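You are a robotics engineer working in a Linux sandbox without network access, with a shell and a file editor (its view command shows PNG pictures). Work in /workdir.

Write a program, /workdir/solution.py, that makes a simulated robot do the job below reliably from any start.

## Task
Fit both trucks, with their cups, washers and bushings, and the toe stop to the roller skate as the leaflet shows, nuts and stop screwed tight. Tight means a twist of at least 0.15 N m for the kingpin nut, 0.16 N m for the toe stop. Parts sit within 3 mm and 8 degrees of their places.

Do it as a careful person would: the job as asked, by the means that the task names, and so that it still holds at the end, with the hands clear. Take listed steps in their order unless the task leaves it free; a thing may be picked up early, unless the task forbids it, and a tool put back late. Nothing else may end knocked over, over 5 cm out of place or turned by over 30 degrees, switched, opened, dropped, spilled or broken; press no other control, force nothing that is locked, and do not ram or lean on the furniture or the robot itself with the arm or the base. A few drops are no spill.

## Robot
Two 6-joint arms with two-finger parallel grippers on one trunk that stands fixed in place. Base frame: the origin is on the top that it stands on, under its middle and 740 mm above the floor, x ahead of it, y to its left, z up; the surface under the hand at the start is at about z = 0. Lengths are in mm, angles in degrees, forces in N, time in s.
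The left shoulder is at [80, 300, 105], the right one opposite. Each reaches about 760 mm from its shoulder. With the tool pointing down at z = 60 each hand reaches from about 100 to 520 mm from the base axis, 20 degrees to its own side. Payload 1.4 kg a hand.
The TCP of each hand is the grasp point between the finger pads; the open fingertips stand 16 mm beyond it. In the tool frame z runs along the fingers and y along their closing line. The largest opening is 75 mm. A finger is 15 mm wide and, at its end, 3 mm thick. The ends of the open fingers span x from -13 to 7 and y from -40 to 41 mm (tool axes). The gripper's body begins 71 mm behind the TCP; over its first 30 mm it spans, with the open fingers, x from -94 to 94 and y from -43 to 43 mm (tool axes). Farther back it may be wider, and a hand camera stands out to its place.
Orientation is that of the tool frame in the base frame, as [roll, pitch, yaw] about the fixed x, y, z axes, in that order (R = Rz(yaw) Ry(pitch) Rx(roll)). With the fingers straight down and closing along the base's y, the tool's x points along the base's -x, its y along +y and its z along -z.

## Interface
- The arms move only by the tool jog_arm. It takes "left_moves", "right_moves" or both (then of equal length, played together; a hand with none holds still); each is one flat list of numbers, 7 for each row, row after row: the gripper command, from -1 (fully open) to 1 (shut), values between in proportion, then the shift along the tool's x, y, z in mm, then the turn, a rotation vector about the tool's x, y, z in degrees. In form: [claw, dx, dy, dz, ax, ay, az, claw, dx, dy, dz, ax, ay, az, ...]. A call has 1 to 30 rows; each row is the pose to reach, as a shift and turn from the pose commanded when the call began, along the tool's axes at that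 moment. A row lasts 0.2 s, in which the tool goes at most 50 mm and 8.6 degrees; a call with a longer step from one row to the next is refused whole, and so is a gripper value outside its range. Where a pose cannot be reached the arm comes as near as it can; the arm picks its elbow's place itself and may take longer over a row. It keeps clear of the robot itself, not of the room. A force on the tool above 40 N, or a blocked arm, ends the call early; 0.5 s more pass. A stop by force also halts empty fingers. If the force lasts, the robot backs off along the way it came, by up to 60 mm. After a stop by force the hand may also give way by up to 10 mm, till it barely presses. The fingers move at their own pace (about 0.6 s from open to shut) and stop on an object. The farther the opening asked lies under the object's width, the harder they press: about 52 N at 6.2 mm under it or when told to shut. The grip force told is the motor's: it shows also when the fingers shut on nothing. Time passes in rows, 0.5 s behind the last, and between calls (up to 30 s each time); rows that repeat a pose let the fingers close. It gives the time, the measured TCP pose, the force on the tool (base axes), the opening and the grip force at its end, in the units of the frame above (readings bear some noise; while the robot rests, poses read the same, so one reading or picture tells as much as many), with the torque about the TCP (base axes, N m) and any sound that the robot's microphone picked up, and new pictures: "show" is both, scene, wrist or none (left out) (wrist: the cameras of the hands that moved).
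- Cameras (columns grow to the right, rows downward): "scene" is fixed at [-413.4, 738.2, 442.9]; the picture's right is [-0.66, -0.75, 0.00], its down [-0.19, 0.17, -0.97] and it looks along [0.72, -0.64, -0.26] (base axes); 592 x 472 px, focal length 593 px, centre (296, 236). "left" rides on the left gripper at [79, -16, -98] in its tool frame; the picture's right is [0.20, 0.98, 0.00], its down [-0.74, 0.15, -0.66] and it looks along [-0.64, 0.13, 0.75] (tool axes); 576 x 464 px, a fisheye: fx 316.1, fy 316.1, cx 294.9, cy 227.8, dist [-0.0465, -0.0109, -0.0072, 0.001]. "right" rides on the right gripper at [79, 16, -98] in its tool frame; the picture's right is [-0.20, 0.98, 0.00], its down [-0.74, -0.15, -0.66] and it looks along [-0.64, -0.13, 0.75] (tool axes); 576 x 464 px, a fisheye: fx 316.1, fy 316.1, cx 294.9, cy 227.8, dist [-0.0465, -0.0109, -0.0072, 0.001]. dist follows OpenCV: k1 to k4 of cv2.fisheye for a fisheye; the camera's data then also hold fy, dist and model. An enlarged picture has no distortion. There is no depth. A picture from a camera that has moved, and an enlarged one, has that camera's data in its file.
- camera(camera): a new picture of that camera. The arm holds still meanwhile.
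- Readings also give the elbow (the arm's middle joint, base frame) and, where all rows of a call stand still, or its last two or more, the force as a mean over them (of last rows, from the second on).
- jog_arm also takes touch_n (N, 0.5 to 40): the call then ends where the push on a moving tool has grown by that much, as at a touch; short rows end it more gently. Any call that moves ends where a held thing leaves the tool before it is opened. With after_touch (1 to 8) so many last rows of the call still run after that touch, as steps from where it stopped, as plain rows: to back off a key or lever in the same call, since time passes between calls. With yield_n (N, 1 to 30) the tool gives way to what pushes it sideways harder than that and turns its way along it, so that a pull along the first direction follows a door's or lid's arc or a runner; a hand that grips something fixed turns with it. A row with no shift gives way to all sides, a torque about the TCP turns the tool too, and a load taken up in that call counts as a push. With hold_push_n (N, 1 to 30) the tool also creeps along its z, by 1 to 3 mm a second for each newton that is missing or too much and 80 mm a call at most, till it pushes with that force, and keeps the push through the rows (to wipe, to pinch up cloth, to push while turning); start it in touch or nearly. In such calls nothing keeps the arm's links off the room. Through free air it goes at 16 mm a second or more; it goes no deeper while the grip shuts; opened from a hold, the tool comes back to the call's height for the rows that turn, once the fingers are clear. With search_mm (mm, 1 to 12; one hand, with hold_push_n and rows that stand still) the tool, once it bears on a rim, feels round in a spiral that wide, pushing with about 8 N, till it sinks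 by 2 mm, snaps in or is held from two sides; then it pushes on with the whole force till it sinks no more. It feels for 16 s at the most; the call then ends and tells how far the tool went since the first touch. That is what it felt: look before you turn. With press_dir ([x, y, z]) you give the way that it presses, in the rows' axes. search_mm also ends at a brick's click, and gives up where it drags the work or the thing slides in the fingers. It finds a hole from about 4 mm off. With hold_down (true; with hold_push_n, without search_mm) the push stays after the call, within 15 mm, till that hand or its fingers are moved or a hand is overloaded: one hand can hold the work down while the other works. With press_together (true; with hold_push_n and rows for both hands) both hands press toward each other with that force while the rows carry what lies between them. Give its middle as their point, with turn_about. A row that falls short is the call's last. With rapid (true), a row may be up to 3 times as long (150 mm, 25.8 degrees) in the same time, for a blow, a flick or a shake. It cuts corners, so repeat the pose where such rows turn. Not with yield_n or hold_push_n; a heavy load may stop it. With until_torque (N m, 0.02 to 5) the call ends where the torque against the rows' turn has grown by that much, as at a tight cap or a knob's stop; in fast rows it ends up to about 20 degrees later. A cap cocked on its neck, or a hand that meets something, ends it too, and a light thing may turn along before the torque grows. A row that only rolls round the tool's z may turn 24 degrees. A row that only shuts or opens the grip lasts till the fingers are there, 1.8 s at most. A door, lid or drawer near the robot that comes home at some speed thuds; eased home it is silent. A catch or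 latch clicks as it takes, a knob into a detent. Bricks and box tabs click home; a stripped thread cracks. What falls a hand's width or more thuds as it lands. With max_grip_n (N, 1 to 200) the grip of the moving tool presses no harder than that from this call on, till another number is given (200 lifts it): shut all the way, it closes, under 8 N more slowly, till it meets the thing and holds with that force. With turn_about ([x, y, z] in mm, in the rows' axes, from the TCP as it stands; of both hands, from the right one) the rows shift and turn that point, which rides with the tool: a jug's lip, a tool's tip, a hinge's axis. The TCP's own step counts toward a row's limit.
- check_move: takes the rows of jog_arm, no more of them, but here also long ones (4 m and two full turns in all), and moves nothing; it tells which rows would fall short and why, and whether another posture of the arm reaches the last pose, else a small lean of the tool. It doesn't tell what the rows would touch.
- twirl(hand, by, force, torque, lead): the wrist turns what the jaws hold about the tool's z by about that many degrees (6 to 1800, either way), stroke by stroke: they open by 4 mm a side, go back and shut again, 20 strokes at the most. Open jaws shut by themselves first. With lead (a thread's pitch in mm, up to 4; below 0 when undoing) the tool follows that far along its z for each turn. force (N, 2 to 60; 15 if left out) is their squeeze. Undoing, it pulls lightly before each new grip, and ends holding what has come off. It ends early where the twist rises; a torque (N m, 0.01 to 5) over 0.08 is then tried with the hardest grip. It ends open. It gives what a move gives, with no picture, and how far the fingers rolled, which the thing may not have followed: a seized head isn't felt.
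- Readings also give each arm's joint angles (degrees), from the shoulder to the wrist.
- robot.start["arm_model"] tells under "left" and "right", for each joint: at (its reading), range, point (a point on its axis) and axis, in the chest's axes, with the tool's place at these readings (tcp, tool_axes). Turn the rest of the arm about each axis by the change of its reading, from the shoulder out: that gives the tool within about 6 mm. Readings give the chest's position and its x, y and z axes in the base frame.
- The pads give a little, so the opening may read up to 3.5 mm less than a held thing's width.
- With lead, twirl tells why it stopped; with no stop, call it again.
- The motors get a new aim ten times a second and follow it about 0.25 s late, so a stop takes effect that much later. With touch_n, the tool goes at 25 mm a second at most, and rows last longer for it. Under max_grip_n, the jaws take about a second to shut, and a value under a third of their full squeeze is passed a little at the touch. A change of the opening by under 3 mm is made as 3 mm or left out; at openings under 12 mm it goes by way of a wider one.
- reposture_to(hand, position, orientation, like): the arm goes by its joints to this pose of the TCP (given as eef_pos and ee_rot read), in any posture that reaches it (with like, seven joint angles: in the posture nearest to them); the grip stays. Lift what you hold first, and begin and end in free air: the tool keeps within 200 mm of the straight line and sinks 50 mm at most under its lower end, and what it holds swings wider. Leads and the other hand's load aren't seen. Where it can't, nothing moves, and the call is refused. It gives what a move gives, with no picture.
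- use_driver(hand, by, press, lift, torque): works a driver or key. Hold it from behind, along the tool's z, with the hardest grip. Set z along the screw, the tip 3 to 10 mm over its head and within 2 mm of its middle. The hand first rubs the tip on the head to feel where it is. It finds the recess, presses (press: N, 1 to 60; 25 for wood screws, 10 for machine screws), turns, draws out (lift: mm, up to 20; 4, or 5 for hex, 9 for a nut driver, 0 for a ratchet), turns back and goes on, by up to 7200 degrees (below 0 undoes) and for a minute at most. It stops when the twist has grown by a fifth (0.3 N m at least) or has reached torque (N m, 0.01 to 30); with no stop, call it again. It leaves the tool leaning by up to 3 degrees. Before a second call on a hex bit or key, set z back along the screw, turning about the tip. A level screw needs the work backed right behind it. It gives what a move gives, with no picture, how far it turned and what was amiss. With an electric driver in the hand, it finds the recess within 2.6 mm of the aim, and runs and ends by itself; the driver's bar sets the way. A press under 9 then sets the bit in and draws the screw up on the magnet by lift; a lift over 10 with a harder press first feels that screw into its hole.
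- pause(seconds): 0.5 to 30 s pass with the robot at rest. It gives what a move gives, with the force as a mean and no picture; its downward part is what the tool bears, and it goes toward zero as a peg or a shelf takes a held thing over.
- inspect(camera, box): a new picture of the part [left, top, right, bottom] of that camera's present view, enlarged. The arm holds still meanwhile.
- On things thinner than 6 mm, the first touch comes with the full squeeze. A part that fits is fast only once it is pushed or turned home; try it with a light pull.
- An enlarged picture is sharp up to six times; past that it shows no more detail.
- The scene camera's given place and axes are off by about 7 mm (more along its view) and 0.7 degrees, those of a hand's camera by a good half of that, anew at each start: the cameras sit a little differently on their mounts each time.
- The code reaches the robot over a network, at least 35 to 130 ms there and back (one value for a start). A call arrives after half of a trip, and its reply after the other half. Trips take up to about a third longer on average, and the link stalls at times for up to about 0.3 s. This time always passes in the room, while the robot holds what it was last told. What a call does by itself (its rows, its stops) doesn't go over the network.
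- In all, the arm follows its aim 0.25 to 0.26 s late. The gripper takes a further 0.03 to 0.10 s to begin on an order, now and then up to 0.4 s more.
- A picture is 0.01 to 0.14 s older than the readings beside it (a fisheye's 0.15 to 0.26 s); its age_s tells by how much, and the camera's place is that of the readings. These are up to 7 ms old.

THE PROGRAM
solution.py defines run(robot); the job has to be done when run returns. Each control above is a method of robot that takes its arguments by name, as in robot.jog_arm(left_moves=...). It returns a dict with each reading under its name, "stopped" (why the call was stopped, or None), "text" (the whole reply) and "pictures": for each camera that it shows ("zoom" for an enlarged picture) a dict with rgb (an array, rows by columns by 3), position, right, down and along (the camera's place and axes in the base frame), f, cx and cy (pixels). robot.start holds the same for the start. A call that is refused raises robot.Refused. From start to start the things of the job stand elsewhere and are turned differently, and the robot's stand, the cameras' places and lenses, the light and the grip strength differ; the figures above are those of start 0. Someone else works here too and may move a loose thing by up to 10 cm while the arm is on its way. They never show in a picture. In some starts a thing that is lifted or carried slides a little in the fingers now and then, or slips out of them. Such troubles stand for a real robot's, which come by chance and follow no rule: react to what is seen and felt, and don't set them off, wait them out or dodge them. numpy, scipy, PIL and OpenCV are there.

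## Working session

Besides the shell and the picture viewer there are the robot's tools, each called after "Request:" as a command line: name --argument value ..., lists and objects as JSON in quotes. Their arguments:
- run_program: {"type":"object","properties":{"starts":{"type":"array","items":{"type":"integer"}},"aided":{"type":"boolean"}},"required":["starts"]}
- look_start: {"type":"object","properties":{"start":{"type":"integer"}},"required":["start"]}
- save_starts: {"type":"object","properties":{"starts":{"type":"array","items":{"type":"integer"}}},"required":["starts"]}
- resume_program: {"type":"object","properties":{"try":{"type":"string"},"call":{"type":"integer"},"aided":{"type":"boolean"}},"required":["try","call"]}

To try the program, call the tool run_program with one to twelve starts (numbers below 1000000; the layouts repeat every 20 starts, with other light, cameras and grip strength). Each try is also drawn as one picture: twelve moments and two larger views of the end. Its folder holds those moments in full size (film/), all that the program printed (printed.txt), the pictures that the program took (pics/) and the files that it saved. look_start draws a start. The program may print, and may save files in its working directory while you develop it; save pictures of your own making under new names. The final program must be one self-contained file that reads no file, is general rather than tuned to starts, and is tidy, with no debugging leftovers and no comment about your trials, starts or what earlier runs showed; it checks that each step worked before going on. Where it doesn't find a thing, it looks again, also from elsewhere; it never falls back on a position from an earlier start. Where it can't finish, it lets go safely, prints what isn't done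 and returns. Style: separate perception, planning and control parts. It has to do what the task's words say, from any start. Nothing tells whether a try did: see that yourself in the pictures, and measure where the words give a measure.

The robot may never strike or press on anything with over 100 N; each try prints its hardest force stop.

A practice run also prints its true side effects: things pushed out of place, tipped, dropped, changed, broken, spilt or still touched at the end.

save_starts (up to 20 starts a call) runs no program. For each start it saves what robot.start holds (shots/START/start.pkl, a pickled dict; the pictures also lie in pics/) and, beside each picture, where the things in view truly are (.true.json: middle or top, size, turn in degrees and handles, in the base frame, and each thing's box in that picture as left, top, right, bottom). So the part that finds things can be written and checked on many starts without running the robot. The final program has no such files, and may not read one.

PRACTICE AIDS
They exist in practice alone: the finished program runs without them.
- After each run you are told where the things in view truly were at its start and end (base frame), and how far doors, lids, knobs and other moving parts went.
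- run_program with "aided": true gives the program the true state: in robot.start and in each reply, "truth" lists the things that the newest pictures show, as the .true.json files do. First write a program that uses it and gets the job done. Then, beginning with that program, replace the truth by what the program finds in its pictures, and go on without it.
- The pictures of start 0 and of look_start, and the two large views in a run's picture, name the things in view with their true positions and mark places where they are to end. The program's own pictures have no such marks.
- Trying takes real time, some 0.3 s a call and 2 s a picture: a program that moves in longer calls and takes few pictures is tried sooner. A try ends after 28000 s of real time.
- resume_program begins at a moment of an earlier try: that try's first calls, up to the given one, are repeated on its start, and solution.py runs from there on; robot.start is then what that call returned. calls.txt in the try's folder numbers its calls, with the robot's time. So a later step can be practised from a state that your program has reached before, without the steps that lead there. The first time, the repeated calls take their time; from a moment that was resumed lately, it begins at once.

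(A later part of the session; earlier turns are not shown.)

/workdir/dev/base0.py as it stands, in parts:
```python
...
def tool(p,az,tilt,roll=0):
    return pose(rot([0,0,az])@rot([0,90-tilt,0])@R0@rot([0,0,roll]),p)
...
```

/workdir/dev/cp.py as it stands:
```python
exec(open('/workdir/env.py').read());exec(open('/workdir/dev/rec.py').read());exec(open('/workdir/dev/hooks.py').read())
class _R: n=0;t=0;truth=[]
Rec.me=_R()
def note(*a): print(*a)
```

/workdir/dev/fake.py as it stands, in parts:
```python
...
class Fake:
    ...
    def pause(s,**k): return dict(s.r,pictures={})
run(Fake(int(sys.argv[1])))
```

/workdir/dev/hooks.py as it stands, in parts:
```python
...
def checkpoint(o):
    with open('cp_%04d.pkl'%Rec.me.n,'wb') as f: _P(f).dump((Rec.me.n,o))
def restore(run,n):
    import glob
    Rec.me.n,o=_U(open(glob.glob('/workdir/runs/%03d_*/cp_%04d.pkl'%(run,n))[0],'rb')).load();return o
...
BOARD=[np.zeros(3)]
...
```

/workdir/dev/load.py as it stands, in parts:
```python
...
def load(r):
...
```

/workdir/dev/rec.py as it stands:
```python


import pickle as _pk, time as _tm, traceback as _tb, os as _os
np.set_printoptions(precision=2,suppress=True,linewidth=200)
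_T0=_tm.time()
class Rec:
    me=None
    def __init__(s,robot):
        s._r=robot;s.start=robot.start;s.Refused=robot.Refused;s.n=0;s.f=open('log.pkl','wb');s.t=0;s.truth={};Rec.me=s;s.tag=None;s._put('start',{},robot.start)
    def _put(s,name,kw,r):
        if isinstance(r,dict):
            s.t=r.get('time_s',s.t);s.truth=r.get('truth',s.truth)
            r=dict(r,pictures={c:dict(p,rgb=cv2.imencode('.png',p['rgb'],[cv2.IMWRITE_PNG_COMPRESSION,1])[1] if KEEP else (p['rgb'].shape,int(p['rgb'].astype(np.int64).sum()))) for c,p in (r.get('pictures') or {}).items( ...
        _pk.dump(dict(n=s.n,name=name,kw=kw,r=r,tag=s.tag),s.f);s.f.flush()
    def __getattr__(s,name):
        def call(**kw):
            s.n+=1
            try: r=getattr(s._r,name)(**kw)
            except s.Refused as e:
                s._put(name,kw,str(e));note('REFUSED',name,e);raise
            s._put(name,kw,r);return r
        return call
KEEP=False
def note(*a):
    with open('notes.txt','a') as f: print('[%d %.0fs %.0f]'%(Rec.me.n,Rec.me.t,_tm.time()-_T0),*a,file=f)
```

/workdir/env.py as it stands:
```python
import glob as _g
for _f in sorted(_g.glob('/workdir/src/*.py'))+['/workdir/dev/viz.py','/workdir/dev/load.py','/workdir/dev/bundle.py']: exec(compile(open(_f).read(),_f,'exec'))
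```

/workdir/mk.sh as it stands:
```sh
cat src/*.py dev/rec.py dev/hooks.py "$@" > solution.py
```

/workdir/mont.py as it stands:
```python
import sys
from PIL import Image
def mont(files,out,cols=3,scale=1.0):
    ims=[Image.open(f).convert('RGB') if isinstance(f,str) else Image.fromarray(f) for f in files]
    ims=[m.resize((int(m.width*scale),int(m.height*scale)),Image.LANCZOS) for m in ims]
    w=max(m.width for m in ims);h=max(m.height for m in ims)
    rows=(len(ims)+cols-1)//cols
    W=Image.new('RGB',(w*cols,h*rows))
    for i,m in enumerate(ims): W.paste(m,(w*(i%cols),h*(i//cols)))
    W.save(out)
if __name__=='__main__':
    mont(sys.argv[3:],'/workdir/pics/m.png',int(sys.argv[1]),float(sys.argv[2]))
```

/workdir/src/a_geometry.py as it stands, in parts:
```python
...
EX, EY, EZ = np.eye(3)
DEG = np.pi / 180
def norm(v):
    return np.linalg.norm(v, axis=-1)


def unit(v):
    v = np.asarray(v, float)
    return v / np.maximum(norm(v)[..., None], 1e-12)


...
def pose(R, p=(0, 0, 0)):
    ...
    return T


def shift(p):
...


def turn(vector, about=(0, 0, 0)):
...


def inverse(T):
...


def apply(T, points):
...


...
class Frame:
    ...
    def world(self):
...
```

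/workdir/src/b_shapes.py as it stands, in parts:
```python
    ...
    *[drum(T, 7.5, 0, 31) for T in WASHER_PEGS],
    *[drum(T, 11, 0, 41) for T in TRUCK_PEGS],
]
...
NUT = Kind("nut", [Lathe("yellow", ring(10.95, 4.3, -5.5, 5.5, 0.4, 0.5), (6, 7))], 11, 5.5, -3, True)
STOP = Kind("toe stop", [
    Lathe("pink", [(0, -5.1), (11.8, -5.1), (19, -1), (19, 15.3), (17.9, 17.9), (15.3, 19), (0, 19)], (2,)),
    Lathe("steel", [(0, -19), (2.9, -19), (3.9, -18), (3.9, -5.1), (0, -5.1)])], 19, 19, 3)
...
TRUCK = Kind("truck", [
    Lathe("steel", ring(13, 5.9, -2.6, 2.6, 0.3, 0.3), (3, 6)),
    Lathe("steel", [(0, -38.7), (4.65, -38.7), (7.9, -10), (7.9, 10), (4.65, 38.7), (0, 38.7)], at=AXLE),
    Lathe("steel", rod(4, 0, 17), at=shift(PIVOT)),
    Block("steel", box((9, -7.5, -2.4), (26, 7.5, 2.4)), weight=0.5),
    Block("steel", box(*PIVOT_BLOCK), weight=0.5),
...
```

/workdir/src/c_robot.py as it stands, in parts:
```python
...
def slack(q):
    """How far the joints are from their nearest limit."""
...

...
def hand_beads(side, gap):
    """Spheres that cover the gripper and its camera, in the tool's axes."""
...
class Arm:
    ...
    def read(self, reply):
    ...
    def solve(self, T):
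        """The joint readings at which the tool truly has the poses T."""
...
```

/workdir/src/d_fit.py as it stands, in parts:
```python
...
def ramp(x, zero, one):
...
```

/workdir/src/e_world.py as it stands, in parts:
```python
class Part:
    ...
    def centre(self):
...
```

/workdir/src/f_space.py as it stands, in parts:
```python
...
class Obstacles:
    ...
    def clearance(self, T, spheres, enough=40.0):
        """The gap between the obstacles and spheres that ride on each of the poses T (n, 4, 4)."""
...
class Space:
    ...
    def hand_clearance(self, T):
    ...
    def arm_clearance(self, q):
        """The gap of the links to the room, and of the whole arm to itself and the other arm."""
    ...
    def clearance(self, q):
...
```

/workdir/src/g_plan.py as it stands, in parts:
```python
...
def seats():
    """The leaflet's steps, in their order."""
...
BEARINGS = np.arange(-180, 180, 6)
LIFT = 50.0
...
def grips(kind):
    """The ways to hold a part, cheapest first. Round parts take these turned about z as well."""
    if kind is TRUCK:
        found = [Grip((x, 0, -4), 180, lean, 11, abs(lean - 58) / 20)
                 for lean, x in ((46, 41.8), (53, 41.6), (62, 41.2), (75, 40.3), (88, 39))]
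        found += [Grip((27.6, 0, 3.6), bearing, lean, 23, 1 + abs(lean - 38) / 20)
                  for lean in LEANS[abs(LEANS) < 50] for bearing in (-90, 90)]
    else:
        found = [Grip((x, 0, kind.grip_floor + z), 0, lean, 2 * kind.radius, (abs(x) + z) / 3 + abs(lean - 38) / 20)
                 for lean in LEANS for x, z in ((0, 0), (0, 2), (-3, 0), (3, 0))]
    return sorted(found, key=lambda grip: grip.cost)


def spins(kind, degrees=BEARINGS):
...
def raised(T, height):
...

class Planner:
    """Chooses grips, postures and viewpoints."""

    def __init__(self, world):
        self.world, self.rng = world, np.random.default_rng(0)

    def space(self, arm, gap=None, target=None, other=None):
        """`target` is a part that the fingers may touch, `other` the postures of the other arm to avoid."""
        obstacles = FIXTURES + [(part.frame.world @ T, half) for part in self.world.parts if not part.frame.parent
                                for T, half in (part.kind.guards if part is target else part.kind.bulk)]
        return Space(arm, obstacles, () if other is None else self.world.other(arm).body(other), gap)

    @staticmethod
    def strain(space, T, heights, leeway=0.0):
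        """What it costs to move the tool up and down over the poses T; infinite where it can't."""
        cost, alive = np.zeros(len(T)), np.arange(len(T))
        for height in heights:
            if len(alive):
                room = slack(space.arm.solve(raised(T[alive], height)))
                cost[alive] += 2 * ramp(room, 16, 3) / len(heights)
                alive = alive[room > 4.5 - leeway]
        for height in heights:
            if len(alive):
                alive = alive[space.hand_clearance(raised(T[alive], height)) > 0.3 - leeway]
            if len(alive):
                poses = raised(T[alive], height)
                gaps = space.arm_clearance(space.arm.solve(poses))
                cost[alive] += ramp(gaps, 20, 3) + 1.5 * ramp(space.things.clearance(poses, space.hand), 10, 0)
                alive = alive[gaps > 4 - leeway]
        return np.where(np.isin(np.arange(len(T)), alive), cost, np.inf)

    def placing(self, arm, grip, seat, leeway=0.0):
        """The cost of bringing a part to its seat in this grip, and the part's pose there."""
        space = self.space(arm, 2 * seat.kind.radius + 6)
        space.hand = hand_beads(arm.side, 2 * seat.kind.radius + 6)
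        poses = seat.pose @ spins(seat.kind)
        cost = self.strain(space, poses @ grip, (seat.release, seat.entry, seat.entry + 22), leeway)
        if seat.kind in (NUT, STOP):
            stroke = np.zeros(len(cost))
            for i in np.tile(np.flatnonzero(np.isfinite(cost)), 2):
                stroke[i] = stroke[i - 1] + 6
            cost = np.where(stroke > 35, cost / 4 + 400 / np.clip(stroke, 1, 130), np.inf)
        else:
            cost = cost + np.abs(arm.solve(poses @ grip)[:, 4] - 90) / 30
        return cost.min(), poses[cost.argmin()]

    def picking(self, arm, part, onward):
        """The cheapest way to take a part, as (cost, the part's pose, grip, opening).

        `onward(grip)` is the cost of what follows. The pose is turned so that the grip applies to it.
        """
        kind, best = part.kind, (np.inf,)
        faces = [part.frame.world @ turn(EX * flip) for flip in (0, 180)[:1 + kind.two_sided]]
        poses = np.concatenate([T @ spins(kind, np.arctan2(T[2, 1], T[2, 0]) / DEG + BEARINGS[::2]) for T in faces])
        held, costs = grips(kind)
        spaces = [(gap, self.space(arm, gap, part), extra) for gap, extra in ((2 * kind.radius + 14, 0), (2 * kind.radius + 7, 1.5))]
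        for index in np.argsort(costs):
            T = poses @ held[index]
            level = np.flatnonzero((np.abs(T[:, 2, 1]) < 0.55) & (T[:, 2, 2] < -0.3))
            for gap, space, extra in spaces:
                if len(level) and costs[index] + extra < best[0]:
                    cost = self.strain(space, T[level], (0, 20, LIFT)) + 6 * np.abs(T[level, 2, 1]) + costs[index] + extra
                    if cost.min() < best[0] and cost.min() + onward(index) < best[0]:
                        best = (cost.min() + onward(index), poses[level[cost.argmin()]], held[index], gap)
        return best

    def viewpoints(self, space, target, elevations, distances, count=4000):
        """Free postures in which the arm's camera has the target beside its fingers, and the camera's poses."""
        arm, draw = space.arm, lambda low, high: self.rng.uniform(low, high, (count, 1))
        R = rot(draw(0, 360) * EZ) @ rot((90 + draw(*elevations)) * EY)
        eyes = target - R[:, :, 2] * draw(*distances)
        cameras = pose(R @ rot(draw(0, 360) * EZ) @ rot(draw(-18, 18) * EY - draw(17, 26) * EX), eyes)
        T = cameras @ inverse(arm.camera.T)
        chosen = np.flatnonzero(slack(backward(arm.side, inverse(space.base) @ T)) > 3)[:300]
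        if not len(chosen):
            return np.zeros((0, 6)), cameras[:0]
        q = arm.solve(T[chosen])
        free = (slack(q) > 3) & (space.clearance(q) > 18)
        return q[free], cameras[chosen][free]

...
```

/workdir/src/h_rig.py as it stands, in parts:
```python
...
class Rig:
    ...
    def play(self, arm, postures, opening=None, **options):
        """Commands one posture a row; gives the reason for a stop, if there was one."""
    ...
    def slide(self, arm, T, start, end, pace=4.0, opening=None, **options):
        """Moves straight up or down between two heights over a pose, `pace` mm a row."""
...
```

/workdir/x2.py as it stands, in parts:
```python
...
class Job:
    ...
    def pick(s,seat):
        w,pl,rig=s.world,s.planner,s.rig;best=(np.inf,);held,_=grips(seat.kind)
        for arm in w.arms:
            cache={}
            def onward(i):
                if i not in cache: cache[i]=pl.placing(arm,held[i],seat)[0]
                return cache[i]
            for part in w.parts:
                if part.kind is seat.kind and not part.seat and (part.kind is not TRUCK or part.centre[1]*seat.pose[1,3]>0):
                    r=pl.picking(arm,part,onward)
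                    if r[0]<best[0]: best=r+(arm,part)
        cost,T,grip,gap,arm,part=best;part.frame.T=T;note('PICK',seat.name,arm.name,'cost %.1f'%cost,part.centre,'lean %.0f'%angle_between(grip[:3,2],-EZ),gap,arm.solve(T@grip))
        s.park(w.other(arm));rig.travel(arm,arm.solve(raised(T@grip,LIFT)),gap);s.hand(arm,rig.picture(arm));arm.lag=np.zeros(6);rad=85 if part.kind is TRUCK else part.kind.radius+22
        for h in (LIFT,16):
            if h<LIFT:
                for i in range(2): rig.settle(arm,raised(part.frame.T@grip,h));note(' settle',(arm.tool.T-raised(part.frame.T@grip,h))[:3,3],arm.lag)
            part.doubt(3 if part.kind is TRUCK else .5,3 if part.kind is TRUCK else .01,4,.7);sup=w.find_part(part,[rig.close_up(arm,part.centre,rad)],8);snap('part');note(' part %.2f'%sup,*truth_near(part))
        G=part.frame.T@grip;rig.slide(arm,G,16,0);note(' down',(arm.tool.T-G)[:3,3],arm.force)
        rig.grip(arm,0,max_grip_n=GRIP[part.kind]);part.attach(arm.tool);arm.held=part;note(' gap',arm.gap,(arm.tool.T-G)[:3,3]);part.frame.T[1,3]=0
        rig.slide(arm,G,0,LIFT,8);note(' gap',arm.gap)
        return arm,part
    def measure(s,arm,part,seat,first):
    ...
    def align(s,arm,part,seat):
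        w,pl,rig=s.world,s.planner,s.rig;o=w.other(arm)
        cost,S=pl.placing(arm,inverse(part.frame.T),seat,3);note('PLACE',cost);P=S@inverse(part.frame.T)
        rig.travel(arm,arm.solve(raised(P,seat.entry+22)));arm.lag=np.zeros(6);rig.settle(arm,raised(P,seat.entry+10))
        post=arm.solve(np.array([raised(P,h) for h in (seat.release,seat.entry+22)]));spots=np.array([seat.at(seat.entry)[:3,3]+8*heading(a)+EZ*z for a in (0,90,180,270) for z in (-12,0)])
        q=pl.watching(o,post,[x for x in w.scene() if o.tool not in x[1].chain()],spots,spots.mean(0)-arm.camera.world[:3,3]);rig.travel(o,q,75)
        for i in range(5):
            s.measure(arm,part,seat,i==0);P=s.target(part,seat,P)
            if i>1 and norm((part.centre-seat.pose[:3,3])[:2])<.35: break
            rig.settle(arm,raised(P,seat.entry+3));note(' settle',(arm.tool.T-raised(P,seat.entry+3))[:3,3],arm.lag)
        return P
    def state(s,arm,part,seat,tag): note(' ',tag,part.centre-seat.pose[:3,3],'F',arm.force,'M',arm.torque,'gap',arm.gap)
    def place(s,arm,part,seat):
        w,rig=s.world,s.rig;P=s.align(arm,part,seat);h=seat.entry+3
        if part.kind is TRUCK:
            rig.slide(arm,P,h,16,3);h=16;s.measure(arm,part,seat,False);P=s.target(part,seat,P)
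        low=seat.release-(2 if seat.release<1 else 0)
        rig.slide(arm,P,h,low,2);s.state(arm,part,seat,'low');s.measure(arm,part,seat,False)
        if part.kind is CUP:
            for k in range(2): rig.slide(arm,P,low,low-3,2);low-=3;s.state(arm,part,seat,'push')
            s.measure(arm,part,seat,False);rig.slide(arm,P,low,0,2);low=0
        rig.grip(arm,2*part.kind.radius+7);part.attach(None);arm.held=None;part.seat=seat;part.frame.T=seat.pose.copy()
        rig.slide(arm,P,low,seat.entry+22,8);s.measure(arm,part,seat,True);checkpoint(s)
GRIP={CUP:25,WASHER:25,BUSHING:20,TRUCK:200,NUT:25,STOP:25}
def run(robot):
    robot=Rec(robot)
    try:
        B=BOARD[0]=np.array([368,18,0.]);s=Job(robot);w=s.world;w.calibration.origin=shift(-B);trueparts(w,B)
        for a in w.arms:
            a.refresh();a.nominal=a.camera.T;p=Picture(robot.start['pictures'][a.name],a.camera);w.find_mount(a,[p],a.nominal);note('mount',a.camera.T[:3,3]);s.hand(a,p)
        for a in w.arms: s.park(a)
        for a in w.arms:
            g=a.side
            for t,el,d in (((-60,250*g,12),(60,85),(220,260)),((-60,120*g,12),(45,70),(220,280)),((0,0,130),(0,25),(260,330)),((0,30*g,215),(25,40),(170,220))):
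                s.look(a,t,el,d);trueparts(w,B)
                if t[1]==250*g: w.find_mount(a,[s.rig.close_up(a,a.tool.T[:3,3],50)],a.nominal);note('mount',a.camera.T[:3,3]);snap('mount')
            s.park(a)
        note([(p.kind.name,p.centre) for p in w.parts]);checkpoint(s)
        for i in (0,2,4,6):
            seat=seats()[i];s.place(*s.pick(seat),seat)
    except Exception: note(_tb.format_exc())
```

```bash
cd /workdir && python3 - <<'E'
s=open('/workdir/src/g_plan.py').read()
a=s.index('    @staticmethod\n    def strain');b=s.index('    def viewpoints(')
s=s[:a]+'''    @staticmethod
    def strain(space, stages, leeway=0.0):
        """What it costs to take the tool through poses of shape (stages, choices, 4, 4); infinite where it can't."""
        cost, alive = np.zeros(len(stages[0])), np.arange(len(stages[0]))
        for T in stages[0], stages[-1]:
            if len(alive):
                room = slack(space.arm.solve(T[alive]))
                cost[alive] += ramp(room, 16, 3)
                alive = alive[room > 4.5 - leeway]
        for T in stages:
            if len(alive):
                alive = alive[space.hand_clearance(T[alive]) > 0.3 - leeway]
        for T in stages[0], stages[-1]:
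            if len(alive):
                gaps = space.arm_clearance(space.arm.solve(T[alive]))
                cost[alive] += ramp(gaps, 20, 3) + 2 * ramp(space.things.clearance(T[alive], space.hand), 10, 0)
                alive = alive[gaps > 4 - leeway]
        return np.where(np.isin(np.arange(len(cost)), alive), cost, np.inf)

    def placing(self, arm, grip, width, seat, leeway=0.0):
        """The cost of bringing a part to its seat in this grip, and the part's pose there."""
        space = self.space(arm)
        space.hand = hand_beads(arm.side, width + 6)
        poses = seat.pose @ spins(seat.kind)
        cost = self.strain(space, [raised(poses @ grip, h) for h in (seat.release, seat.entry, seat.entry + 15)], leeway)
        if seat.kind in (NUT, STOP):
            stroke = np.zeros(len(cost))
            for i in np.tile(np.flatnonzero(np.isfinite(cost)), 2):
                stroke[i] = stroke[i - 1] + 6
            cost = np.where(stroke > 35, cost / 4 + 400 / np.clip(stroke, 1, 130), np.inf)
            self.stroke = stroke[cost.argmin()] - 6
        else:
            cost = cost + np.abs(arm.solve(poses @ grip)[:, 4] - 90) / 30
        return cost.min(), poses[cost.argmin()]

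    def picking(self, arm, part, onward):
        """The cheapest way to take a part, as (cost, the part's pose, grip, opening).

        `onward(grip)` is the cost of what follows. The pose is turned so that the grip applies to it.
        """
        kind, best = part.kind, (np.inf,)
        faces = [part.frame.world @ turn(EX * flip) for flip in (0, 180)[:1 + kind.two_sided]]
        poses = np.concatenate([T @ spins(kind, np.arctan2(T[2, 1], T[2, 0]) / DEG + BEARINGS[::2]) for T in faces])
        space = self.space(arm, target=part)
        for grip in grips(kind):
            T = poses @ grip.pose
            level = np.flatnonzero((np.abs(T[:, 2, 1]) < 0.55) & (T[:, 2, 2] < -0.3))
            for margin, extra in ((14, 0), (7, 1.5)):
                if len(level) and grip.cost + extra < best[0]:
                    space.hand = hand_beads(arm.side, grip.width + margin)
                    cost = self.strain(space, [withdrawn(T[level], h) for h in (0, 6, 12, 20, LIFT)])
                    cost += 6 * np.abs(T[level, 2, 1]) + grip.cost + extra
                    if cost.min() < best[0] and cost.min() + onward(grip) < best[0]:
                        best = (cost.min() + onward(grip), poses[level[cost.argmin()]], grip, grip.width + margin)
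        return best

'''+s[b:]
s=s.replace('''class Planner:''','''def withdrawn(T, distance):
    """Tool poses moved upward, square to the line on which the fingers close."""
    closing = T[..., :3, 1]
    return shift(distance * unit(EZ - closing * closing[..., 2:])) @ T


class Planner:''')
open('/workdir/src/g_plan.py','w').write(s)
s=open('/workdir/x2.py').read()
s=s.replace(';held,_=grips(seat.kind)','').replace('pl.placing(arm,held[i],seat)','pl.placing(arm,i.pose,i.width,seat)').replace('cost,T,grip,gap,arm,part=best;','cost,T,grip,gap,arm,part=best;s.width=grip.width;grip=grip.pose;')
s=s.replace(";part.frame.T[1,3]=0\n",";part.frame.T[1,3]=inverse(grip)[1,3]\n").replace('pl.placing(arm,inverse(part.frame.T),seat,3)','pl.placing(arm,inverse(part.frame.T),s.width,seat,3)').replace('seat.entry+22','seat.entry+15').replace('2*part.kind.radius+7','s.width+7').replace('if i>1 and norm((part.centre-seat.pose[:3,3])[:2])<.35','if i>0 and norm((part.centre-seat.pose[:3,3])[:2])<.6')
s=s[:s.index('def run(robot)')]
open('/workdir/x2.py','w').write(s)
E
cat > x3.py <<'E'
def arc(s,arm,P,seat,h0,a0,a1,step=8,pitch=1.25,**kw):
    A=np.linspace(a0,a1,int(abs(a1-a0)/step)+2)[1:];c=seat.pose[:3,3]
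    q=arm.solve(np.array([turn(-EZ*a,c)@raised(P,h0-pitch*(a-a0)/360) for a in A]))+arm.lag;st=s.rig.play(arm,q,**kw)
    note('  arc',a1,'h %.1f'%h0,st,'lag',q[-1]-arm.q,'F',arm.force,'M',arm.torque,'gap',arm.gap,'pos',apply(arm.tool.T@inverse(P),c)-c)
def run(robot):
    robot=Rec(robot)
    try:
        B=BOARD[0]=np.array([368,18,0.]);s=restore(8,125);w=s.world
        for i in (6,8,10):
            seat=seats()[i];s.place(*s.pick(seat),seat)
        seat=seats()[12];arm,part=s.pick(seat);P=s.align(arm,part,seat);s.keep=(arm,part,seat,P);checkpoint(s);note('stroke',s.planner.stroke,arm.q)
        h=seat.entry+3
        for k in range(3):
            s.rig.slide(arm,P,h,h-3,2);h-=3;s.state(arm,part,seat,'push')
        s.measure(arm,part,seat,False)
        for k in range(3):
            arc(s,arm,P,seat,h,20*k,20*k+20,5)
        s.measure(arm,part,seat,False)
    except Exception: note(_tb.format_exc())
E
sh mk.sh x2.py x3.py; python3 dev/fake.py 2; grep -A12 -E "Trace" /tmp/fake/notes.txt; grep -E "PICK|PLACE|stroke" /tmp/fake/notes.txt
```

```text
[125 0s 1] Traceback (most recent call last):
  File "/workdir/solution.py", line 1457, in run
    seat=seats()[i];s.place(*s.pick(seat),seat)
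                             ~~~~~~^^^^^^
  File "/workdir/solution.py", line 1406, in pick
    cost,T,grip,gap,arm,part=best;s.width=grip.width;grip=grip.pose;part.frame.T=T;note('PICK',seat.name,arm.name,'cost %.1f'%cost,part.centre,'lean %.0f'%angle_between(grip[:3,2],-EZ),gap,arm.solve(T@grip))
    ^^^^^^^^^^^^^^^^^^^^^^^^
ValueError: not enough values to unpack (expected 6, got 1)

    cost,T,grip,gap,arm,part=best;s.width=grip.width;grip=grip.pose;part.frame.T=T;note('PICK',seat.name,arm.name,'cost %.1f'%cost,part.centre,'lean %.0f'%angle_between(grip[:3,2],-EZ),gap,arm.solve(T@grip))
```

```bash
cd /workdir && cat > t2.py <<'E'
exec(open('/workdir/dev/cp.py').read());exec(open('x2.py').read())
s=restore(8,125);w=s.world;a=w.arms[0];pl=s.planner
tr=[p for p in w.parts if p.kind is TRUCK and p.centre[1]>0][0];sp=pl.space(a,target=tr)
for g in grips(TRUCK)[:11]:
    sp.hand=hand_beads(1,g.width+14);T=np.array([withdrawn(tr.frame.T@g.pose,h) for h in (0,6,12,20,50)]);q=a.solve(T)
    print(g.width,g.lean,q[0].round(),slack(q).round(),sp.hand_clearance(T),sp.arm_clearance(q).round(),'%.1f'%pl.placing(a,g.pose,g.width,seats()[6])[0])
E
python3 t2.py
```

```text
11 62 [ -18.   35.   92.   83.   33. -124.] [-6. -6. -6. -6. -6.] [-6.36 -0.36  5.27  8.98 28.4 ] [40. 40. 40. 40. 40.] 3.9
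11 53 [ -15.   29.   95.   74.   39. -113.] [5. 5. 5. 5. 3.] [ 2.07  2.19  5.14  9.93 28.7 ] [40. 40. 40. 40. 40.] 4.1
11 46 [ -12.   25.   97.   69.   45. -106.] [12. 12. 11. 11.  8.] [ 2.09  1.95  4.59 10.1  28.91] [40. 40. 40. 40. 40.] inf
11 75 [ -22.   46.   86.  102.   26. -146.] [-28. -28. -28. -28. -28.] [-38.7 -32.7 -26.7 -18.7  11.3] [37. 40. 40. 40. 40.] 4.5
23 40 [  7.  -7. 134.  10.  94.   7.] [41. 42. 43. 44. 50.] [-4.93  1.07  7.07 14.17 40.  ] [40. 40. 40. 40. 40.] 2.8
23 40 [   5.   50.   55.  114.   86. -175.] [-57. -57. -57. -57. -57.] [-7.25 -4.07 -0.89  3.34 19.24] [37. 40. 40. 40. 40.] inf
23 34 [  7.  -3. 128.  18.  93.   7.] [47. 48. 49. 51. 56.] [-4.96  1.04  7.04 14.15 40.  ] [40. 40. 40. 40. 40.] inf
23 34 [   5.   43.   65.  105.   87. -175.] [-57. -57. -57. -57. -57.] [-4.96  1.04  7.04 14.15 30.52] [40. 40. 40. 40. 40.] inf
23 46 [  7. -11. 141.   1.  95.   7.] [34. 35. 36. 37. 43.] [-4.92  1.08  7.08 14.18 40.  ] [40. 40. 40. 40. 40.] 2.5
23 46 [   5.   59.   43.  124.   86. -176.] [-58. -58. -58. -58. -90.] [-17.47 -14.29 -11.11  -6.87   9.02] [ 19.  22.  25.  29. -54.] inf
11 88 [ -24.   59.   80.  126.   23. -175.] [-57. -57. -57. -57. -57.] [-30.61 -32.2  -38.2  -45.8  -18.69] [-13.  -7.  -1.   7.  37.] inf
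```

```bash
cd /workdir && sed -i 's/    \*\[drum(T, 11, 0, 41) for T in TRUCK_PEGS\],/    *[drum(T, radius, 0, top) for T in TRUCK_PEGS for radius, top in ((12, 30), (4.5, 42))],/' src/b_shapes.py && sed -i 's/((46, 41.8), (53, 41.6), (62, 41.2)/((44, 41.8), (50, 41.7), (56, 41.5), (64, 41.1)/; s/23, 1 + abs(lean - 38) \/ 20/23, 5 + abs(lean - 38) \/ 20/' src/g_plan.py && sh mk.sh x2.py x3.py; python3 dev/fake.py 2; grep -A12 -E "Trace" /tmp/fake/notes.txt; grep -E "PICK|PLACE|stroke" /tmp/fake/notes.txt
```

```text
[135 14s 2] Traceback (most recent call last):
  File "/workdir/solution.py", line 1457, in run
    seat=seats()[i];s.place(*s.pick(seat),seat)
                    ~~~~~~~^^^^^^^^^^^^^^^^^^^^
  File "/workdir/solution.py", line 1437, in place
    w,rig=s.world,s.rig;P=s.align(arm,part,seat);h=seat.entry+3
                          ~~~~~~~^^^^^^^^^^^^^^^
  File "/workdir/solution.py", line 1427, in align
    rig.travel(arm,arm.solve(raised(P,seat.entry+15)));arm.lag=np.zeros(6);rig.settle(arm,raised(P,seat.entry+10))
    ~~~~~~~~~~^^^^^^^^^^^^^^^^^^^^^^^^^^^^^^^^^^^^^^^^
  File "/workdir/solution.py", line 1290, in travel
    raise Trouble(f"the {arm.name} arm has no way to go")
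Trouble: the left arm has no way to go
[125 0s 2] PICK rear truck left cost 9.8 [ 45.  221.5  32. ] lean 46 37 [  7.44 -10.59 140.92   0.8   94.9    6.6 ]
[135 14s 2] PLACE inf/workdir/solution.py:1392: RuntimeWarning: Mean of empty slice.
  T=arm.tool.T;sd=np.sqrt(np.diag(arm.tool.cov));ok=s.world.find_hand(arm,p);snap('hand');note('hand',arm.name,ok,'%.2f'%Fit.last.outlines[0].hits.mean(),to_twist(inverse(T)@arm.tool.T),sd)
numpy/_core/_methods.py:144: RuntimeWarning: invalid value encountered in scalar divide
  ret = ret.dtype.type(ret / rcount)
```

```bash
cd /workdir && python3 - <<'E'
s=open('/workdir/dev/fake.py').read()
s=s.replace("run(Fake(int(sys.argv[1])))","""FK=Fake(int(sys.argv[1]));_rs=restore
def restore(*a):
    o=_rs(*a)
    for arm in o.world.arms:
        T=FK.T[arm.name]=arm.goal.copy();FK.r.update({arm.name+'_eef_pos':T[:3,3],arm.name+'_ee_rot':Rotation.from_matrix(T[:3,:3]).as_euler('xyz',degrees=True)})
    return o
import warnings;warnings.simplefilter('ignore')
run(FK)""")
open('/workdir/dev/fake.py','w').write(s)
E
sed -i 's/for i in (6,8,10):/for i in (6,1,3,5,7,8,10):/' x3.py; sh mk.sh x2.py x3.py; python3 dev/fake.py 2; grep -A12 -E "Trace" /tmp/fake/notes.txt; grep -E "PICK|PLACE|stroke" /tmp/fake/notes.txt
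```

```text
[125 0s 1] PICK rear truck left cost 9.8 [ 45.  221.5  32. ] lean 46 37 [  7.44 -10.59 140.92   0.8   94.9    6.6 ]
[135 15s 3] PLACE 2.465849143836605
[153 34s 14] PICK front cup right cost 1.7 [ -83. -113.   20.] lean 40 29.2 [ 50.93 -11.23 140.94  15.35 110.8   21.02]
[163 50s 15] PLACE 1.6199351373690858
[183 70s 27] PICK front lower washer right cost 0.2 [ -95. -245.   23.] lean 40 38 [ -0.56  -6.62 135.14  53.63  50.85 -95.56]
[193 87s 31] PLACE 0.06645798882839624
[208 103s 40] PICK front lower bushing right cost 0.3 [  58. -367.    6.] lean 40 35.0 [ -7.     3.34 133.98   3.71  89.67  -6.24]
[218 118s 42] PLACE 0.165326479255058
[233 137s 50] PICK front truck right cost 6.4 [  45.  -231.5   32. ] lean 50 25 [  -8.82   27.08   97.25   68.08   41.85 -108.64]
[243 155s 53] PLACE 3.4072176413002007
[261 175s 61] PICK rear upper bushing left cost 0.5 [-40. 321.  18.] lean 40 35.0 [-25.73   3.21 125.49  53.66  49.63 -95.07]
[271 193s 63] PLACE 0.4429680497731958
[286 209s 73] PICK rear upper washer left cost 0.9 [-95. 300.  23.] lean 40 38 [-27.29 -11.48 138.45  54.13  49.57 -93.18]
[296 224s 75] PLACE 0.81241836233906
[311 238s 103] PICK rear nut left cost 4.8 [-128.   26.   18.] lean 53 36 [ 46.15 -18.66 156.34 -10.92  68.17 -15.43]
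[321 253s 107] PLACE 3.856081039061399
[329 268s 115] stroke 108.0 [ 54.4    9.08  68.57  71.54 136.73  54.93]
```

Request:
resume_program --try "008" --call 125 --aided true

```text
refused: try: one of 002_start3, 004_start5, 005_start5, 006_start2, 007_start8, 008_start2
```

Request:
resume_program --try "008_start2" --call 125 --aided true

```text
start 2: the program ran to its end; ended at 657 s after 245 calls; force stops 0; side effects: rs nut0 is still touched; picture: runs/009_start2/film.png
truly, at the start (base frame, mm): pivot cup middle [273.0, 96.0, 20.0], turned 69.0 degrees; cushion washer middle [273.0, 263.0, 23.0], turned -90.0 degrees; yellow bushing middle [275.0, 218.0, 18.0], turned 66.0 degrees; skate truck middle [413.0, 253.0, 32.0], turned 90.0 degrees; yellow bushing middle [328.0, 339.0, 18.0], turned 39.0 degrees; cushion washer middle [273.0, 318.0, 23.0], turned -90.0 degrees; pivot cup middle [285.0, -95.0, 20.0], turned -113.0 degrees; cushion washer middle [273.0, -227.0, 23.0], turned -90.0 degrees; yellow bushing middle [426.0, -349.0, 6.0], turned 151.0 degrees; skate truck middle [413.0, -227.0, 32.0], turned -90.0 degrees; yellow bushing middle [219.0, -263.0, 10.0], turned 102.0 degrees; cushion washer middle [273.0, -282.0, 23.0], turned -90.0 degrees; kingpin nut middle [240.0, 44.0, 18.0], turned -85.0 degrees; kingpin nut middle [258.0, 158.0, 18.0], turned -23.0 degrees; toe stop middle [261.0, -34.0, 31.0], turned 54.0 degrees; right wheel of the rear truck middle [358.0, 264.0, 42.0], turned to -0.0 degrees (shut 0.0, open 360.0)
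truly, at the end (base frame, mm): pivot cup middle [367.0, 93.0, 212.0], turned 48.0 degrees; cushion washer middle [368.0, 57.0, 208.0], turned -49.0 degrees; yellow bushing middle [367.0, 56.0, 215.0], turned 121.0 degrees; skate truck middle [368.0, 70.0, 224.0], turned 90.0 degrees; yellow bushing middle [368.0, 56.0, 232.0], turned 45.0 degrees; cushion washer middle [368.0, 57.0, 240.0], turned -74.0 degrees; pivot cup middle [368.0, -46.0, 211.0], turned -88.0 degrees; cushion washer middle [368.0, -11.0, 208.0], turned -138.0 degrees; yellow bushing middle [368.0, -11.0, 215.0], turned -161.0 degrees; skate truck middle [369.0, -23.0, 223.0], turned -90.0 degrees; yellow bushing middle [219.0, -263.0, 10.0], turned 102.0 degrees; cushion washer middle [273.0, -282.0, 23.0], turned -90.0 degrees; kingpin nut middle [368.0, 57.0, 254.0], turned -62.0 degrees; kingpin nut middle [258.0, 158.0, 18.0], turned -23.0 degrees; toe stop middle [261.0, -34.0, 31.0], turned 54.0 degrees; right wheel of the rear truck middle [313.0, 80.0, 233.0], turned to 0.3 degrees (shut 0.0, open 360.0)
truly, parts that move: right wheel of the rear truck turns from 0 (shut) to 360 (open) degrees: -0 at the start, -0 to 0.3 on the way, 0.3 at the end; left wheel of the front truck turns from 0 (shut) to 360 (open) degrees: -0 at the start, -0.6 to -0 on the way, -0.6 at the end; left wheel of the rear truck turns from 0 (shut) to 360 (open) degrees: -0 at the start, -0 to 0.3 on the way, 0.3 at the end; right wheel of the front truck turns from 0 (shut) to 360 (open) degrees: -0 at the start, -0.6 to -0 on the way, -0.6 at the end
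```

```bash
cd /workdir; grep -vE "settle|\] hand|  part " runs/009_start2/notes.txt | grep -vE "seen" | sed -E 's/ +/ /g; s/\[ /[/g; s/([0-9]\.[0-9])[0-9]/\1/g; s/est \[[^]]*\] //; s/^\[([0-9]+) [0-9]+s [0-9]+\]/\1/' | cut -c1-150; tail -1 runs/009_start2/notes.txt | cut -c1-20
```

```text
125 PICK rear truck left cost 9.8 [45. 221.5 32. ] lean 46 37 [7.4 -10.5 140.9 0.8 94.9 6.6 ]
133 down [-0.2 -2.2 -0.4] [-0.7 -0.9 0.1]
134 gap 23.0 [0.0 -1.4 -0.2 ]
135 gap 23.0
135 PLACE 2.52123486640706
140 [-4.7 1.4 31.7] [1.7 -2.3] tilt 3.0 truth [-4. 54. 256.] 4 89.0
143 [-0.3 0.7 31.7 ] [0.5 -0.6] tilt 0.8 truth [0. 53. 255.] 1 90.0
146 [-0.6 0.0 33.2] [0.0 -0.0] tilt 0.1 truth [-1. 52. 257.] 1 90.0
149 [0.5 0.6 33.9] [-0.0 -0.1] tilt 0.1 truth [1. 53. 258.] 1 90.0
152 [0.1 -0.3 34.1] [-0.0 -0.0] tilt 0.1 truth [0. 52. 258.] 1 90.0
155 [-0.3 -0.3 16.3] [-0.0 0.0] tilt 0.1 truth [0. 52. 240.] 0 90.0
156 low [-0.1 -0.6 0.3 ] F [-0.3 0.1 -1.4] M [0.0 0. 0.0] gap 23.0
158 [-0.2 -0.4 0.4 ] [-0.3 0.3 ] tilt 0.4 truth [0. 52. 224.] 0 90.0
162 [-0.3 -0.5 0.1] [-0.6 0.0] tilt 0.7 truth [0. 52. 224.] 1 90.0
162 PICK front cup right cost 1.7 [-83. -113. 20.] lean 40 29.2 [50.9 -11.2 140.8 15.3 110.7 20.7]
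170 down [-0.8 -1.2 -1.3] [0. -0.8 -0.1]
171 gap 14.0 [-0.4 -0.8 -1.8]
172 gap 14.0
172 PLACE 1.97196379967833
177 [-1.1 -1.3 15.6] [0.9 -1.0] tilt 1.4 truth [-1. -66. 226.] 0 -89.0
180 [-0.4 0.3 11.0] [-0.9 0.5] tilt 1.1 truth [0. -65. 219.] 2 -90.0
181 low [-0.2 0.0 4.9] F [0.5 0.5 -0.4] M [-0.0 0.0 -0.0] gap 14.0
183 [-0.7 -0.3 7.0] [-1.3 -2.8] tilt 3.1 truth [-1. -65. 213.] 1 -90.0
184 push [0.2 0.0 7. ] F [-0.8 -0.5 4.1] M [0. 0.0 -0.0] gap 14.0
185 push [0.3 -0.1 6.8] F [-0.5 1. 0.4] M [0. 0. -0.0] gap 14.0
187 [-0. 0.3 5.3] [-1.4 -2.2] tilt 2.7 truth [0. -65. 213.] 1 -89.0
192 [0.3 0.3 0.2] [0.2 -0.7] tilt 0.8 truth [0. -65. 211.] 0 -89.0
192 PICK front lower washer right cost 0.1 [-95. -245. 23.] lean 40 38 [-0.7 -6.7 135.2 53.3 50.5 -96.1]
200 down [-0.1 0.3 -0.5] [-0.9 0.3 0.3]
201 gap 23.0 [-0.5 0.0 -1.2]
202 gap 23.0
202 PLACE 0.0940029354229258
207 [0.0 -1.5 51.5] [0.5 0.6] tilt 0.8 truth [0. -30. 260.] 1 -138.0
210 [-0.6 0.2 50.4] [-0.3 0.1] tilt 0.3 truth [0. -29. 259.] 0 -138.0
213 [0.3 -0.3 48.1] [0.4 -0.2] tilt 0.5 truth [0. -29. 256.] 1 -138.0
214 low [-0.2 -0.3 24.7] F [-0.9 -0.8 -0.5] M [-0.0 -0.0 0.0] gap 23.0
216 [-0.6 0. 24.6] [-0.1 -0.2 ] tilt 0.3 truth [0. -29. 233.] 0 -138.0
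220 [0. -0.0 -0.0] [-0.3 0.0] tilt 0.3 truth [0. -29. 208.] 0 -138.0
220 PICK front lower bushing right cost 0.3 [58. -367. 6.] lean 40 35.0 [-7.1 3.4 134.0 3.8 89.6 -6.3]
228 down [-0.8 0.4 -0.6] [0.1 -0.5 0.2]
229 gap 18.7 [-0.3 0.5 -1.2 ]
230 gap 18.7
230 PLACE 0.1769582923281257
235 [1.1 0.3 50.4] [0.6 0.6 ] tilt 0.9 truth [1. -29. 266.] 179 -161.0
238 [-0.0 1.3 46.2] [0.3 0.0] tilt 0.3 truth [0. -28. 262.] 179 -161.0
241 [0.8 -0.9 45.6] [-0.3 0.0] tilt 0.3 truth [1. -30. 261.] 180 -161.0
244 [-0.5 0.3 46.6] [0.4 0.0] tilt 0.5 truth [-1. -29. 262.] 179 -161.0
247 [0.5 -0.7 46.3] [-0.1 -0.2] tilt 0.2 truth [1. -30. 262.] 180 -161.0
249 low [-0.3 0.2 17.8] F [1.1 0.6 0.3] M [0. -0.0 -0.0] gap 18.7
251 [-0.9 0.3 17.8] [-0.0 0.5 ] tilt 0.5 truth [-1. -29. 233.] 180 -161.0
255 [-0.0 -0.0 0.2] [-0.9 -0.0] tilt 0.9 truth [0. -29. 216.] 180 -161.0
255 PICK front truck right cost 6.5 [45. -231.5 32. ] lean 50 25 [-8.7 26.8 97.3 67.7 41.9 -108.6]
263 down [0.2 0.8 0.4] [1.6 -0.7 -0.1]
264 gap 13.7 [-0.4 0.8 -0.0]
265 gap 13.7
265 PLACE 3.521575533647436
270 [1.8 -2.6 31.2] [1.5 0.4] tilt 1.6 truth [2. -45. 255.] 2 -91.0
273 [-1.4 -0.9 32.2] [0.7 0.2] tilt 0.8 truth [-1. -43. 256.] 1 -90.0
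276 [0.0 0.0 33.5] [-0.1 0.2] tilt 0.3 truth [0. -42. 257.] 1 -90.0
279 [-0.3 0.3 16.3] [0.0 0.0] tilt 0.1 truth [0. -42. 240.] 1 -90.0
280 low [0.7 0.7 0.2] F [1.7 1.1 -1.5] M [-0.0 0.0 0.0] gap 13.7
282 [0.6 1.1 0.4] [-0.1 -0.1] tilt 0.2 truth [1. -41. 224.] 1 -90.0
286 [0.7 1.1 0.1] [0.0 -0.9] tilt 1.0 truth [1. -41. 223.] 0 -90.0
286 PICK rear upper bushing left cost 0.6 [-40. 321. 18.] lean 40 35.0 [-26.0 3.5 125.2 53.9 49.6 -95.4]
294 down [0.4 -0.3 -0.3] [-0.1 -1. 0.4]
295 gap 19.1 [0. -0.1 -0.4]
296 gap 19.1
296 PLACE 0.547570672481653
301 [0.1 1.0 35.1] [1.0 -0.3] tilt 1.1 truth [0. 40. 268.] 2 55.0
304 [-0.2 -0. 28.1 ] [0.1 -0.4] tilt 0.4 truth [0. 39. 261.] 1 54.0
305 low [-0.1 -1.1 14.7] F [0.4 -0.5 -0.2] M [0.0 0.0 -0.0] gap 19.1
307 [-0.1 -0.7 14.9 ] [-0.1 0.2] tilt 0.3 truth [0. 38. 248.] 0 54.0
311 [-0.0 -0.2 -0.1] [-1.5 -0.6] tilt 1.6 truth [0. 39. 232.] 1 52.0
311 PICK rear upper washer left cost 1.0 [-95. 300. 23.] lean 40 38 [-27.9 -11.1 138.2 54.5 49.5 -94.1]
319 down [0.4 -0.0 -0.0] [-0.1 0.5 -0.2]
320 gap 21.6 [-0.6 -0.6 -1.4]
321 gap 21.6
321 PLACE 1.136314141906978
326 [-0.0 1.2 22.9] [0.2 -0.2] tilt 0.4 truth [0. 40. 263.] 1 -65.0
329 [-0.3 -1.0 17.0] [0.4 0.1] tilt 0.4 truth [0. 38. 257.] 1 -65.0
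332 [0.0 0.5 17.6] [-0.1 -0.2] tilt 0.3 truth [0. 40. 257.] 0 -65.0
333 low [0.3 -0.0 8.6] F [0.7 -0.6 0.3] M [-0.0 0.0 0.0] gap 21.6
335 [0.4 0.1 8.3] [-0.2 -0.2] tilt 0.4 truth [1. 39. 248.] 0 -65.0
339 [-0.1 0.0 -0.0] [-0.7 -0.7] tilt 1.1 truth [0. 39. 240.] 1 -74.0
339 PICK rear nut left cost 4.8 [-128. 26. 18.] lean 53 36 [46.5 -18.7 156.3 -10.6 68.3 -15.0]
347 down [-0.2 -1.0 0.5] [0.1 -0.6 1.2]
348 gap 20.5 [-0.6 -0.6 -0.4]
349 gap 20.5
349 PLACE 3.898878236066106
354 [-0.5 1.2 18.8] [1.2 0.0] tilt 1.2 truth [0. 40. 265.] 1 0.0
357 [0.2 -0.7 15.6 ] [0.1 -0.2] tilt 0.3 truth [0. 39. 262.] 0 0.0
360 [-0.1 0.1 13.9] [0.0 -0. ] tilt 0.0 truth [0. 40. 260.] 0 0.0
360 stroke 108.0 [54.5 8.7 69.8 70.3 137.5 54.9]
361 push [0. -0.1 12.7 ] F [0.2 -1. 0.8] M [0. 0.0 -0.0] gap 20.5
362 push [-0.2 0.0 10.0] F [1. -0.5 0.7] M [0.0 0.0 0.0] gap 20.5
363 push [-0.1 -0.6 7.6] F [0. -1. 1.6] M [0.1 -0.0 0.0] gap 20.5
365 [-0.0 -0.5 7.5] [0.1 0.3] tilt 0.4 truth [0. 39. 254.] 0 -1.0
366 arc 20 h 5.7 None lag [0.0 -0.3 0.0 -0.2 -0.2 -0.3] F [0. -1. -0.2] M [-0.0 0.0 0.0] gap 20.5 pos [-0.1 -0.6 7.3]
367 arc 40 h 5.7 None lag [-0.2 -0.2 0.0 -0.2 -0.3 -0.3] F [0.1 -1. 0.1] M [0.0 -0.0 0.0] gap 20.2 pos [-0.2 -0.4 7.1]
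368 arc 60 h 5.7 None lag [-0.1 0.2 -0.8 0.6 -0.3 -0.6 ] F [-1.6 -0.8 -1.4] M [-0.0 0.0 0.0] gap 20.2 pos [-0.3 -0.7 6.7]
370 [0.2 -1.9 7.1 ] [-2.2 3.4 ] tilt 4.1 truth [0. 39. 254.] 0 -62.0
[370 657s 1019]     
```

```bash
cd /workdir && tail -3 runs/009_start2/calls.txt; cat > t2.py <<'E'
exec(open('/workdir/dev/cp.py').read())
L=load(9)
for e in L[-11:]:
    print(e['n'],e['name'],[(t['centre'],t['yaw']) for t in e['r'].get('truth',[]) if 'nut' in t['name'] and t['centre'][2]>200],[l for l in e['r']['text'].split('\n') if not l.startswith(('left_','right_','chest','time_s'))][:3] if e['name']=='jog_arm' else '')
print({k for e in L for k in e['r'] if 'times' not in k})
print([(e['n'],e['r'][k]) for e in L for k in e['r'] if 'sound' in k or 'heard' in k])
print([t for t in L[-1]['r']['truth'] if 'nut' in t['name']][0])
E
python3 t2.py; grep seen runs/009_start2/notes.txt | sed -E 's/ +/ /g; s/\[ /[/g; s/([0-9]\.[0-9])[0-9]/\1/g; s/^\[([0-9]+) [0-9]+s [0-9]+\]/\1/' | awk 'NR%3==1' | cut -c1-120; python3 mont.py 4 0.75 runs/009_start2/ov_0{155,180,279,365}_sk?.jpg
```

```text
368 657.0 s jog_arm
369 657.1 s inspect
370 657.2 s inspect
360 inspect [([368.0, 58.0, 260.0], 0.0)] 
361 jog_arm [([368.0, 58.0, 259.0], 0.0)] ["left joints allow a turn about the tool's z of: [180.0, -60.0]"]
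362 jog_arm [([368.0, 58.0, 256.0], 0.0)] ["left joints allow a turn about the tool's z of: [180.0, -60.0]"]
363 jog_arm [([368.0, 57.0, 254.0], -1.0)] ["left joints allow a turn about the tool's z of: [180.0, -60.0]"]
364 inspect [([368.0, 57.0, 254.0], -1.0)] 
365 inspect [([368.0, 57.0, 254.0], -1.0)] 
366 jog_arm [([368.0, 57.0, 254.0], -21.0)] ["left joints allow a turn about the tool's z of: [150.0, -90.0]"]
367 jog_arm [([368.0, 57.0, 254.0], -42.0)] ["left joints allow a turn about the tool's z of: [130.0, -110.0]"]
368 jog_arm [([368.0, 57.0, 254.0], -62.0)] ["left joints allow a turn about the tool's z of: [110.0, -130.0]"]
369 inspect [([368.0, 57.0, 254.0], -62.0)] 
370 inspect [([368.0, 57.0, 254.0], -62.0)] 
{'left_wrist_torque', 'right_joint angles', 'right_grasp_force', 'right_mean force', 'arm_model', 'right_eef_pos', 'truth', 'stopped', 'time_s', 'taken', "right joints allow a turn about the tool's z of", 'right_finger_gap', "left joints allow a turn about the tool's z of", 'right_ee_rot', 'left_finger_gap', 'chest position', 'left_mean force', 'right_ft_force', 'left_elbow', 'right_elbow', 'pictures', 'left_joint angles', 'left_ee_rot', 'left_ft_force', 'text', 'chest axes', 'right_wrist_torque', 'left_eef_pos', 'left_grasp_force'}
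[]
{'name': 'kingpin nut', 'centre': [368.0, 57.0, 254.0], 'size': [22.0, 22.0, 11.0], 'yaw': -62.0, 'tilt': 0, 'foot_top_z': [248.0, 259.0]}
140 seen [0.7 0.4 ] [0.6 0.7 ] inhand [-0.6 -0.2 0.9 0.4 -0.2 -0.0] tools [0.0 0.6 -0.6] [0.0 -0.1 -0.7]
149 seen [0.7 0.4] [0.6 0.6] inhand [-0.0 0.0 -0.0 0.0 0.1 0.0] tools [-0.0 -0.1 -0.1] [0.0 0.0 -0.0]
158 seen [0.7 0.3] [0.6 0.6] inhand [0.1 -0.0 -0.1 -0.1 -0.0 -0.0] tools [-0.0 0.3 0.0] [-0.0 0.0 -0.0]
180 seen [0.1 0.2] [0.6 0.4] inhand [0.9 -0.4 -0.7 -2.4 0.1 -1.8 ] tools [-0. 0.0 -0.1] [-0.5 -0.5 -0.3]
192 seen [0.2 0.1] [0.6 0.4] inhand [0.7 0.2 -0. 0.3 0.3 0.2] tools [0.1 -0.0 -0.1] [-0.2 0.0 0.0]
213 seen [0.6 0.3] [0.5 0.3] inhand [-0.0 0.1 0.0 0.1 0.1 -0.1] tools [0.0 -0.0 0.0] [0.5 -0.0 -0.1]
235 seen [0.4 0.3] [0.6 0.4] inhand [-0.1 0.4 0.1 -1.1 -0.0 0.3] tools [0.4 -0.7 -1.7] [0.4 -0.1 -0.5]
244 seen [0.4 0.3] [0.5 0.5] inhand [-0.0 0.1 0.0 -0.0 0.0 0. ] tools [0.1 -0.0 -0.1] [0.2 -0.1 -0.1]
255 seen [0.5 0.5] [0.5 0.4] inhand [0.0 -0.9 0. -0.0 -0.0 0.2] tools [0.0 -0.0 -0.0] [0.4 -0.1 -0.1]
276 seen [0.3 0.6] [0.6 0.5] inhand [0.0 0.0 -0.0 0.0 0. -0.0] tools [-0.0 0.1 -0.0] [0.0 0.2 0.2 ]
286 seen [0.4 0.6] [0.5 0.5 ] inhand [0.9 0.0 0.3 0.7 1.1 0.1] tools [0.0 0.0 -0.0] [0.2 -0.3 0.1 ]
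307 seen [0.2 0.4] [0.4 0.4] inhand [0.1 -0.0 -0.1 0.0 -0.0 -0.0] tools [0.0 0.4 0.1 ] [0.0 0.1 -0.0]
329 seen [0.6 0.4] [0.3 0.5] inhand [0.0 0.0 -0.0 0.0 -0.0 -0.0] tools [-0.1 -0.1 0.1 ] [0.0 0.0 -0.0]
339 seen [0.5 0.5] [0.4 0.5] inhand [0.7 -0.7 -0. -0.1 0.0 -0.0] tools [0.3 0.2 0.2] [-0. 0.0 -0.0]
360 seen [0.5 0.4] [0.4 0.4 ] inhand [0.0 0.0 -0.1 -0.0 -0. 0.0] tools [-0.3 0.0 0.1] [-0.0 0.0 0.0]
```

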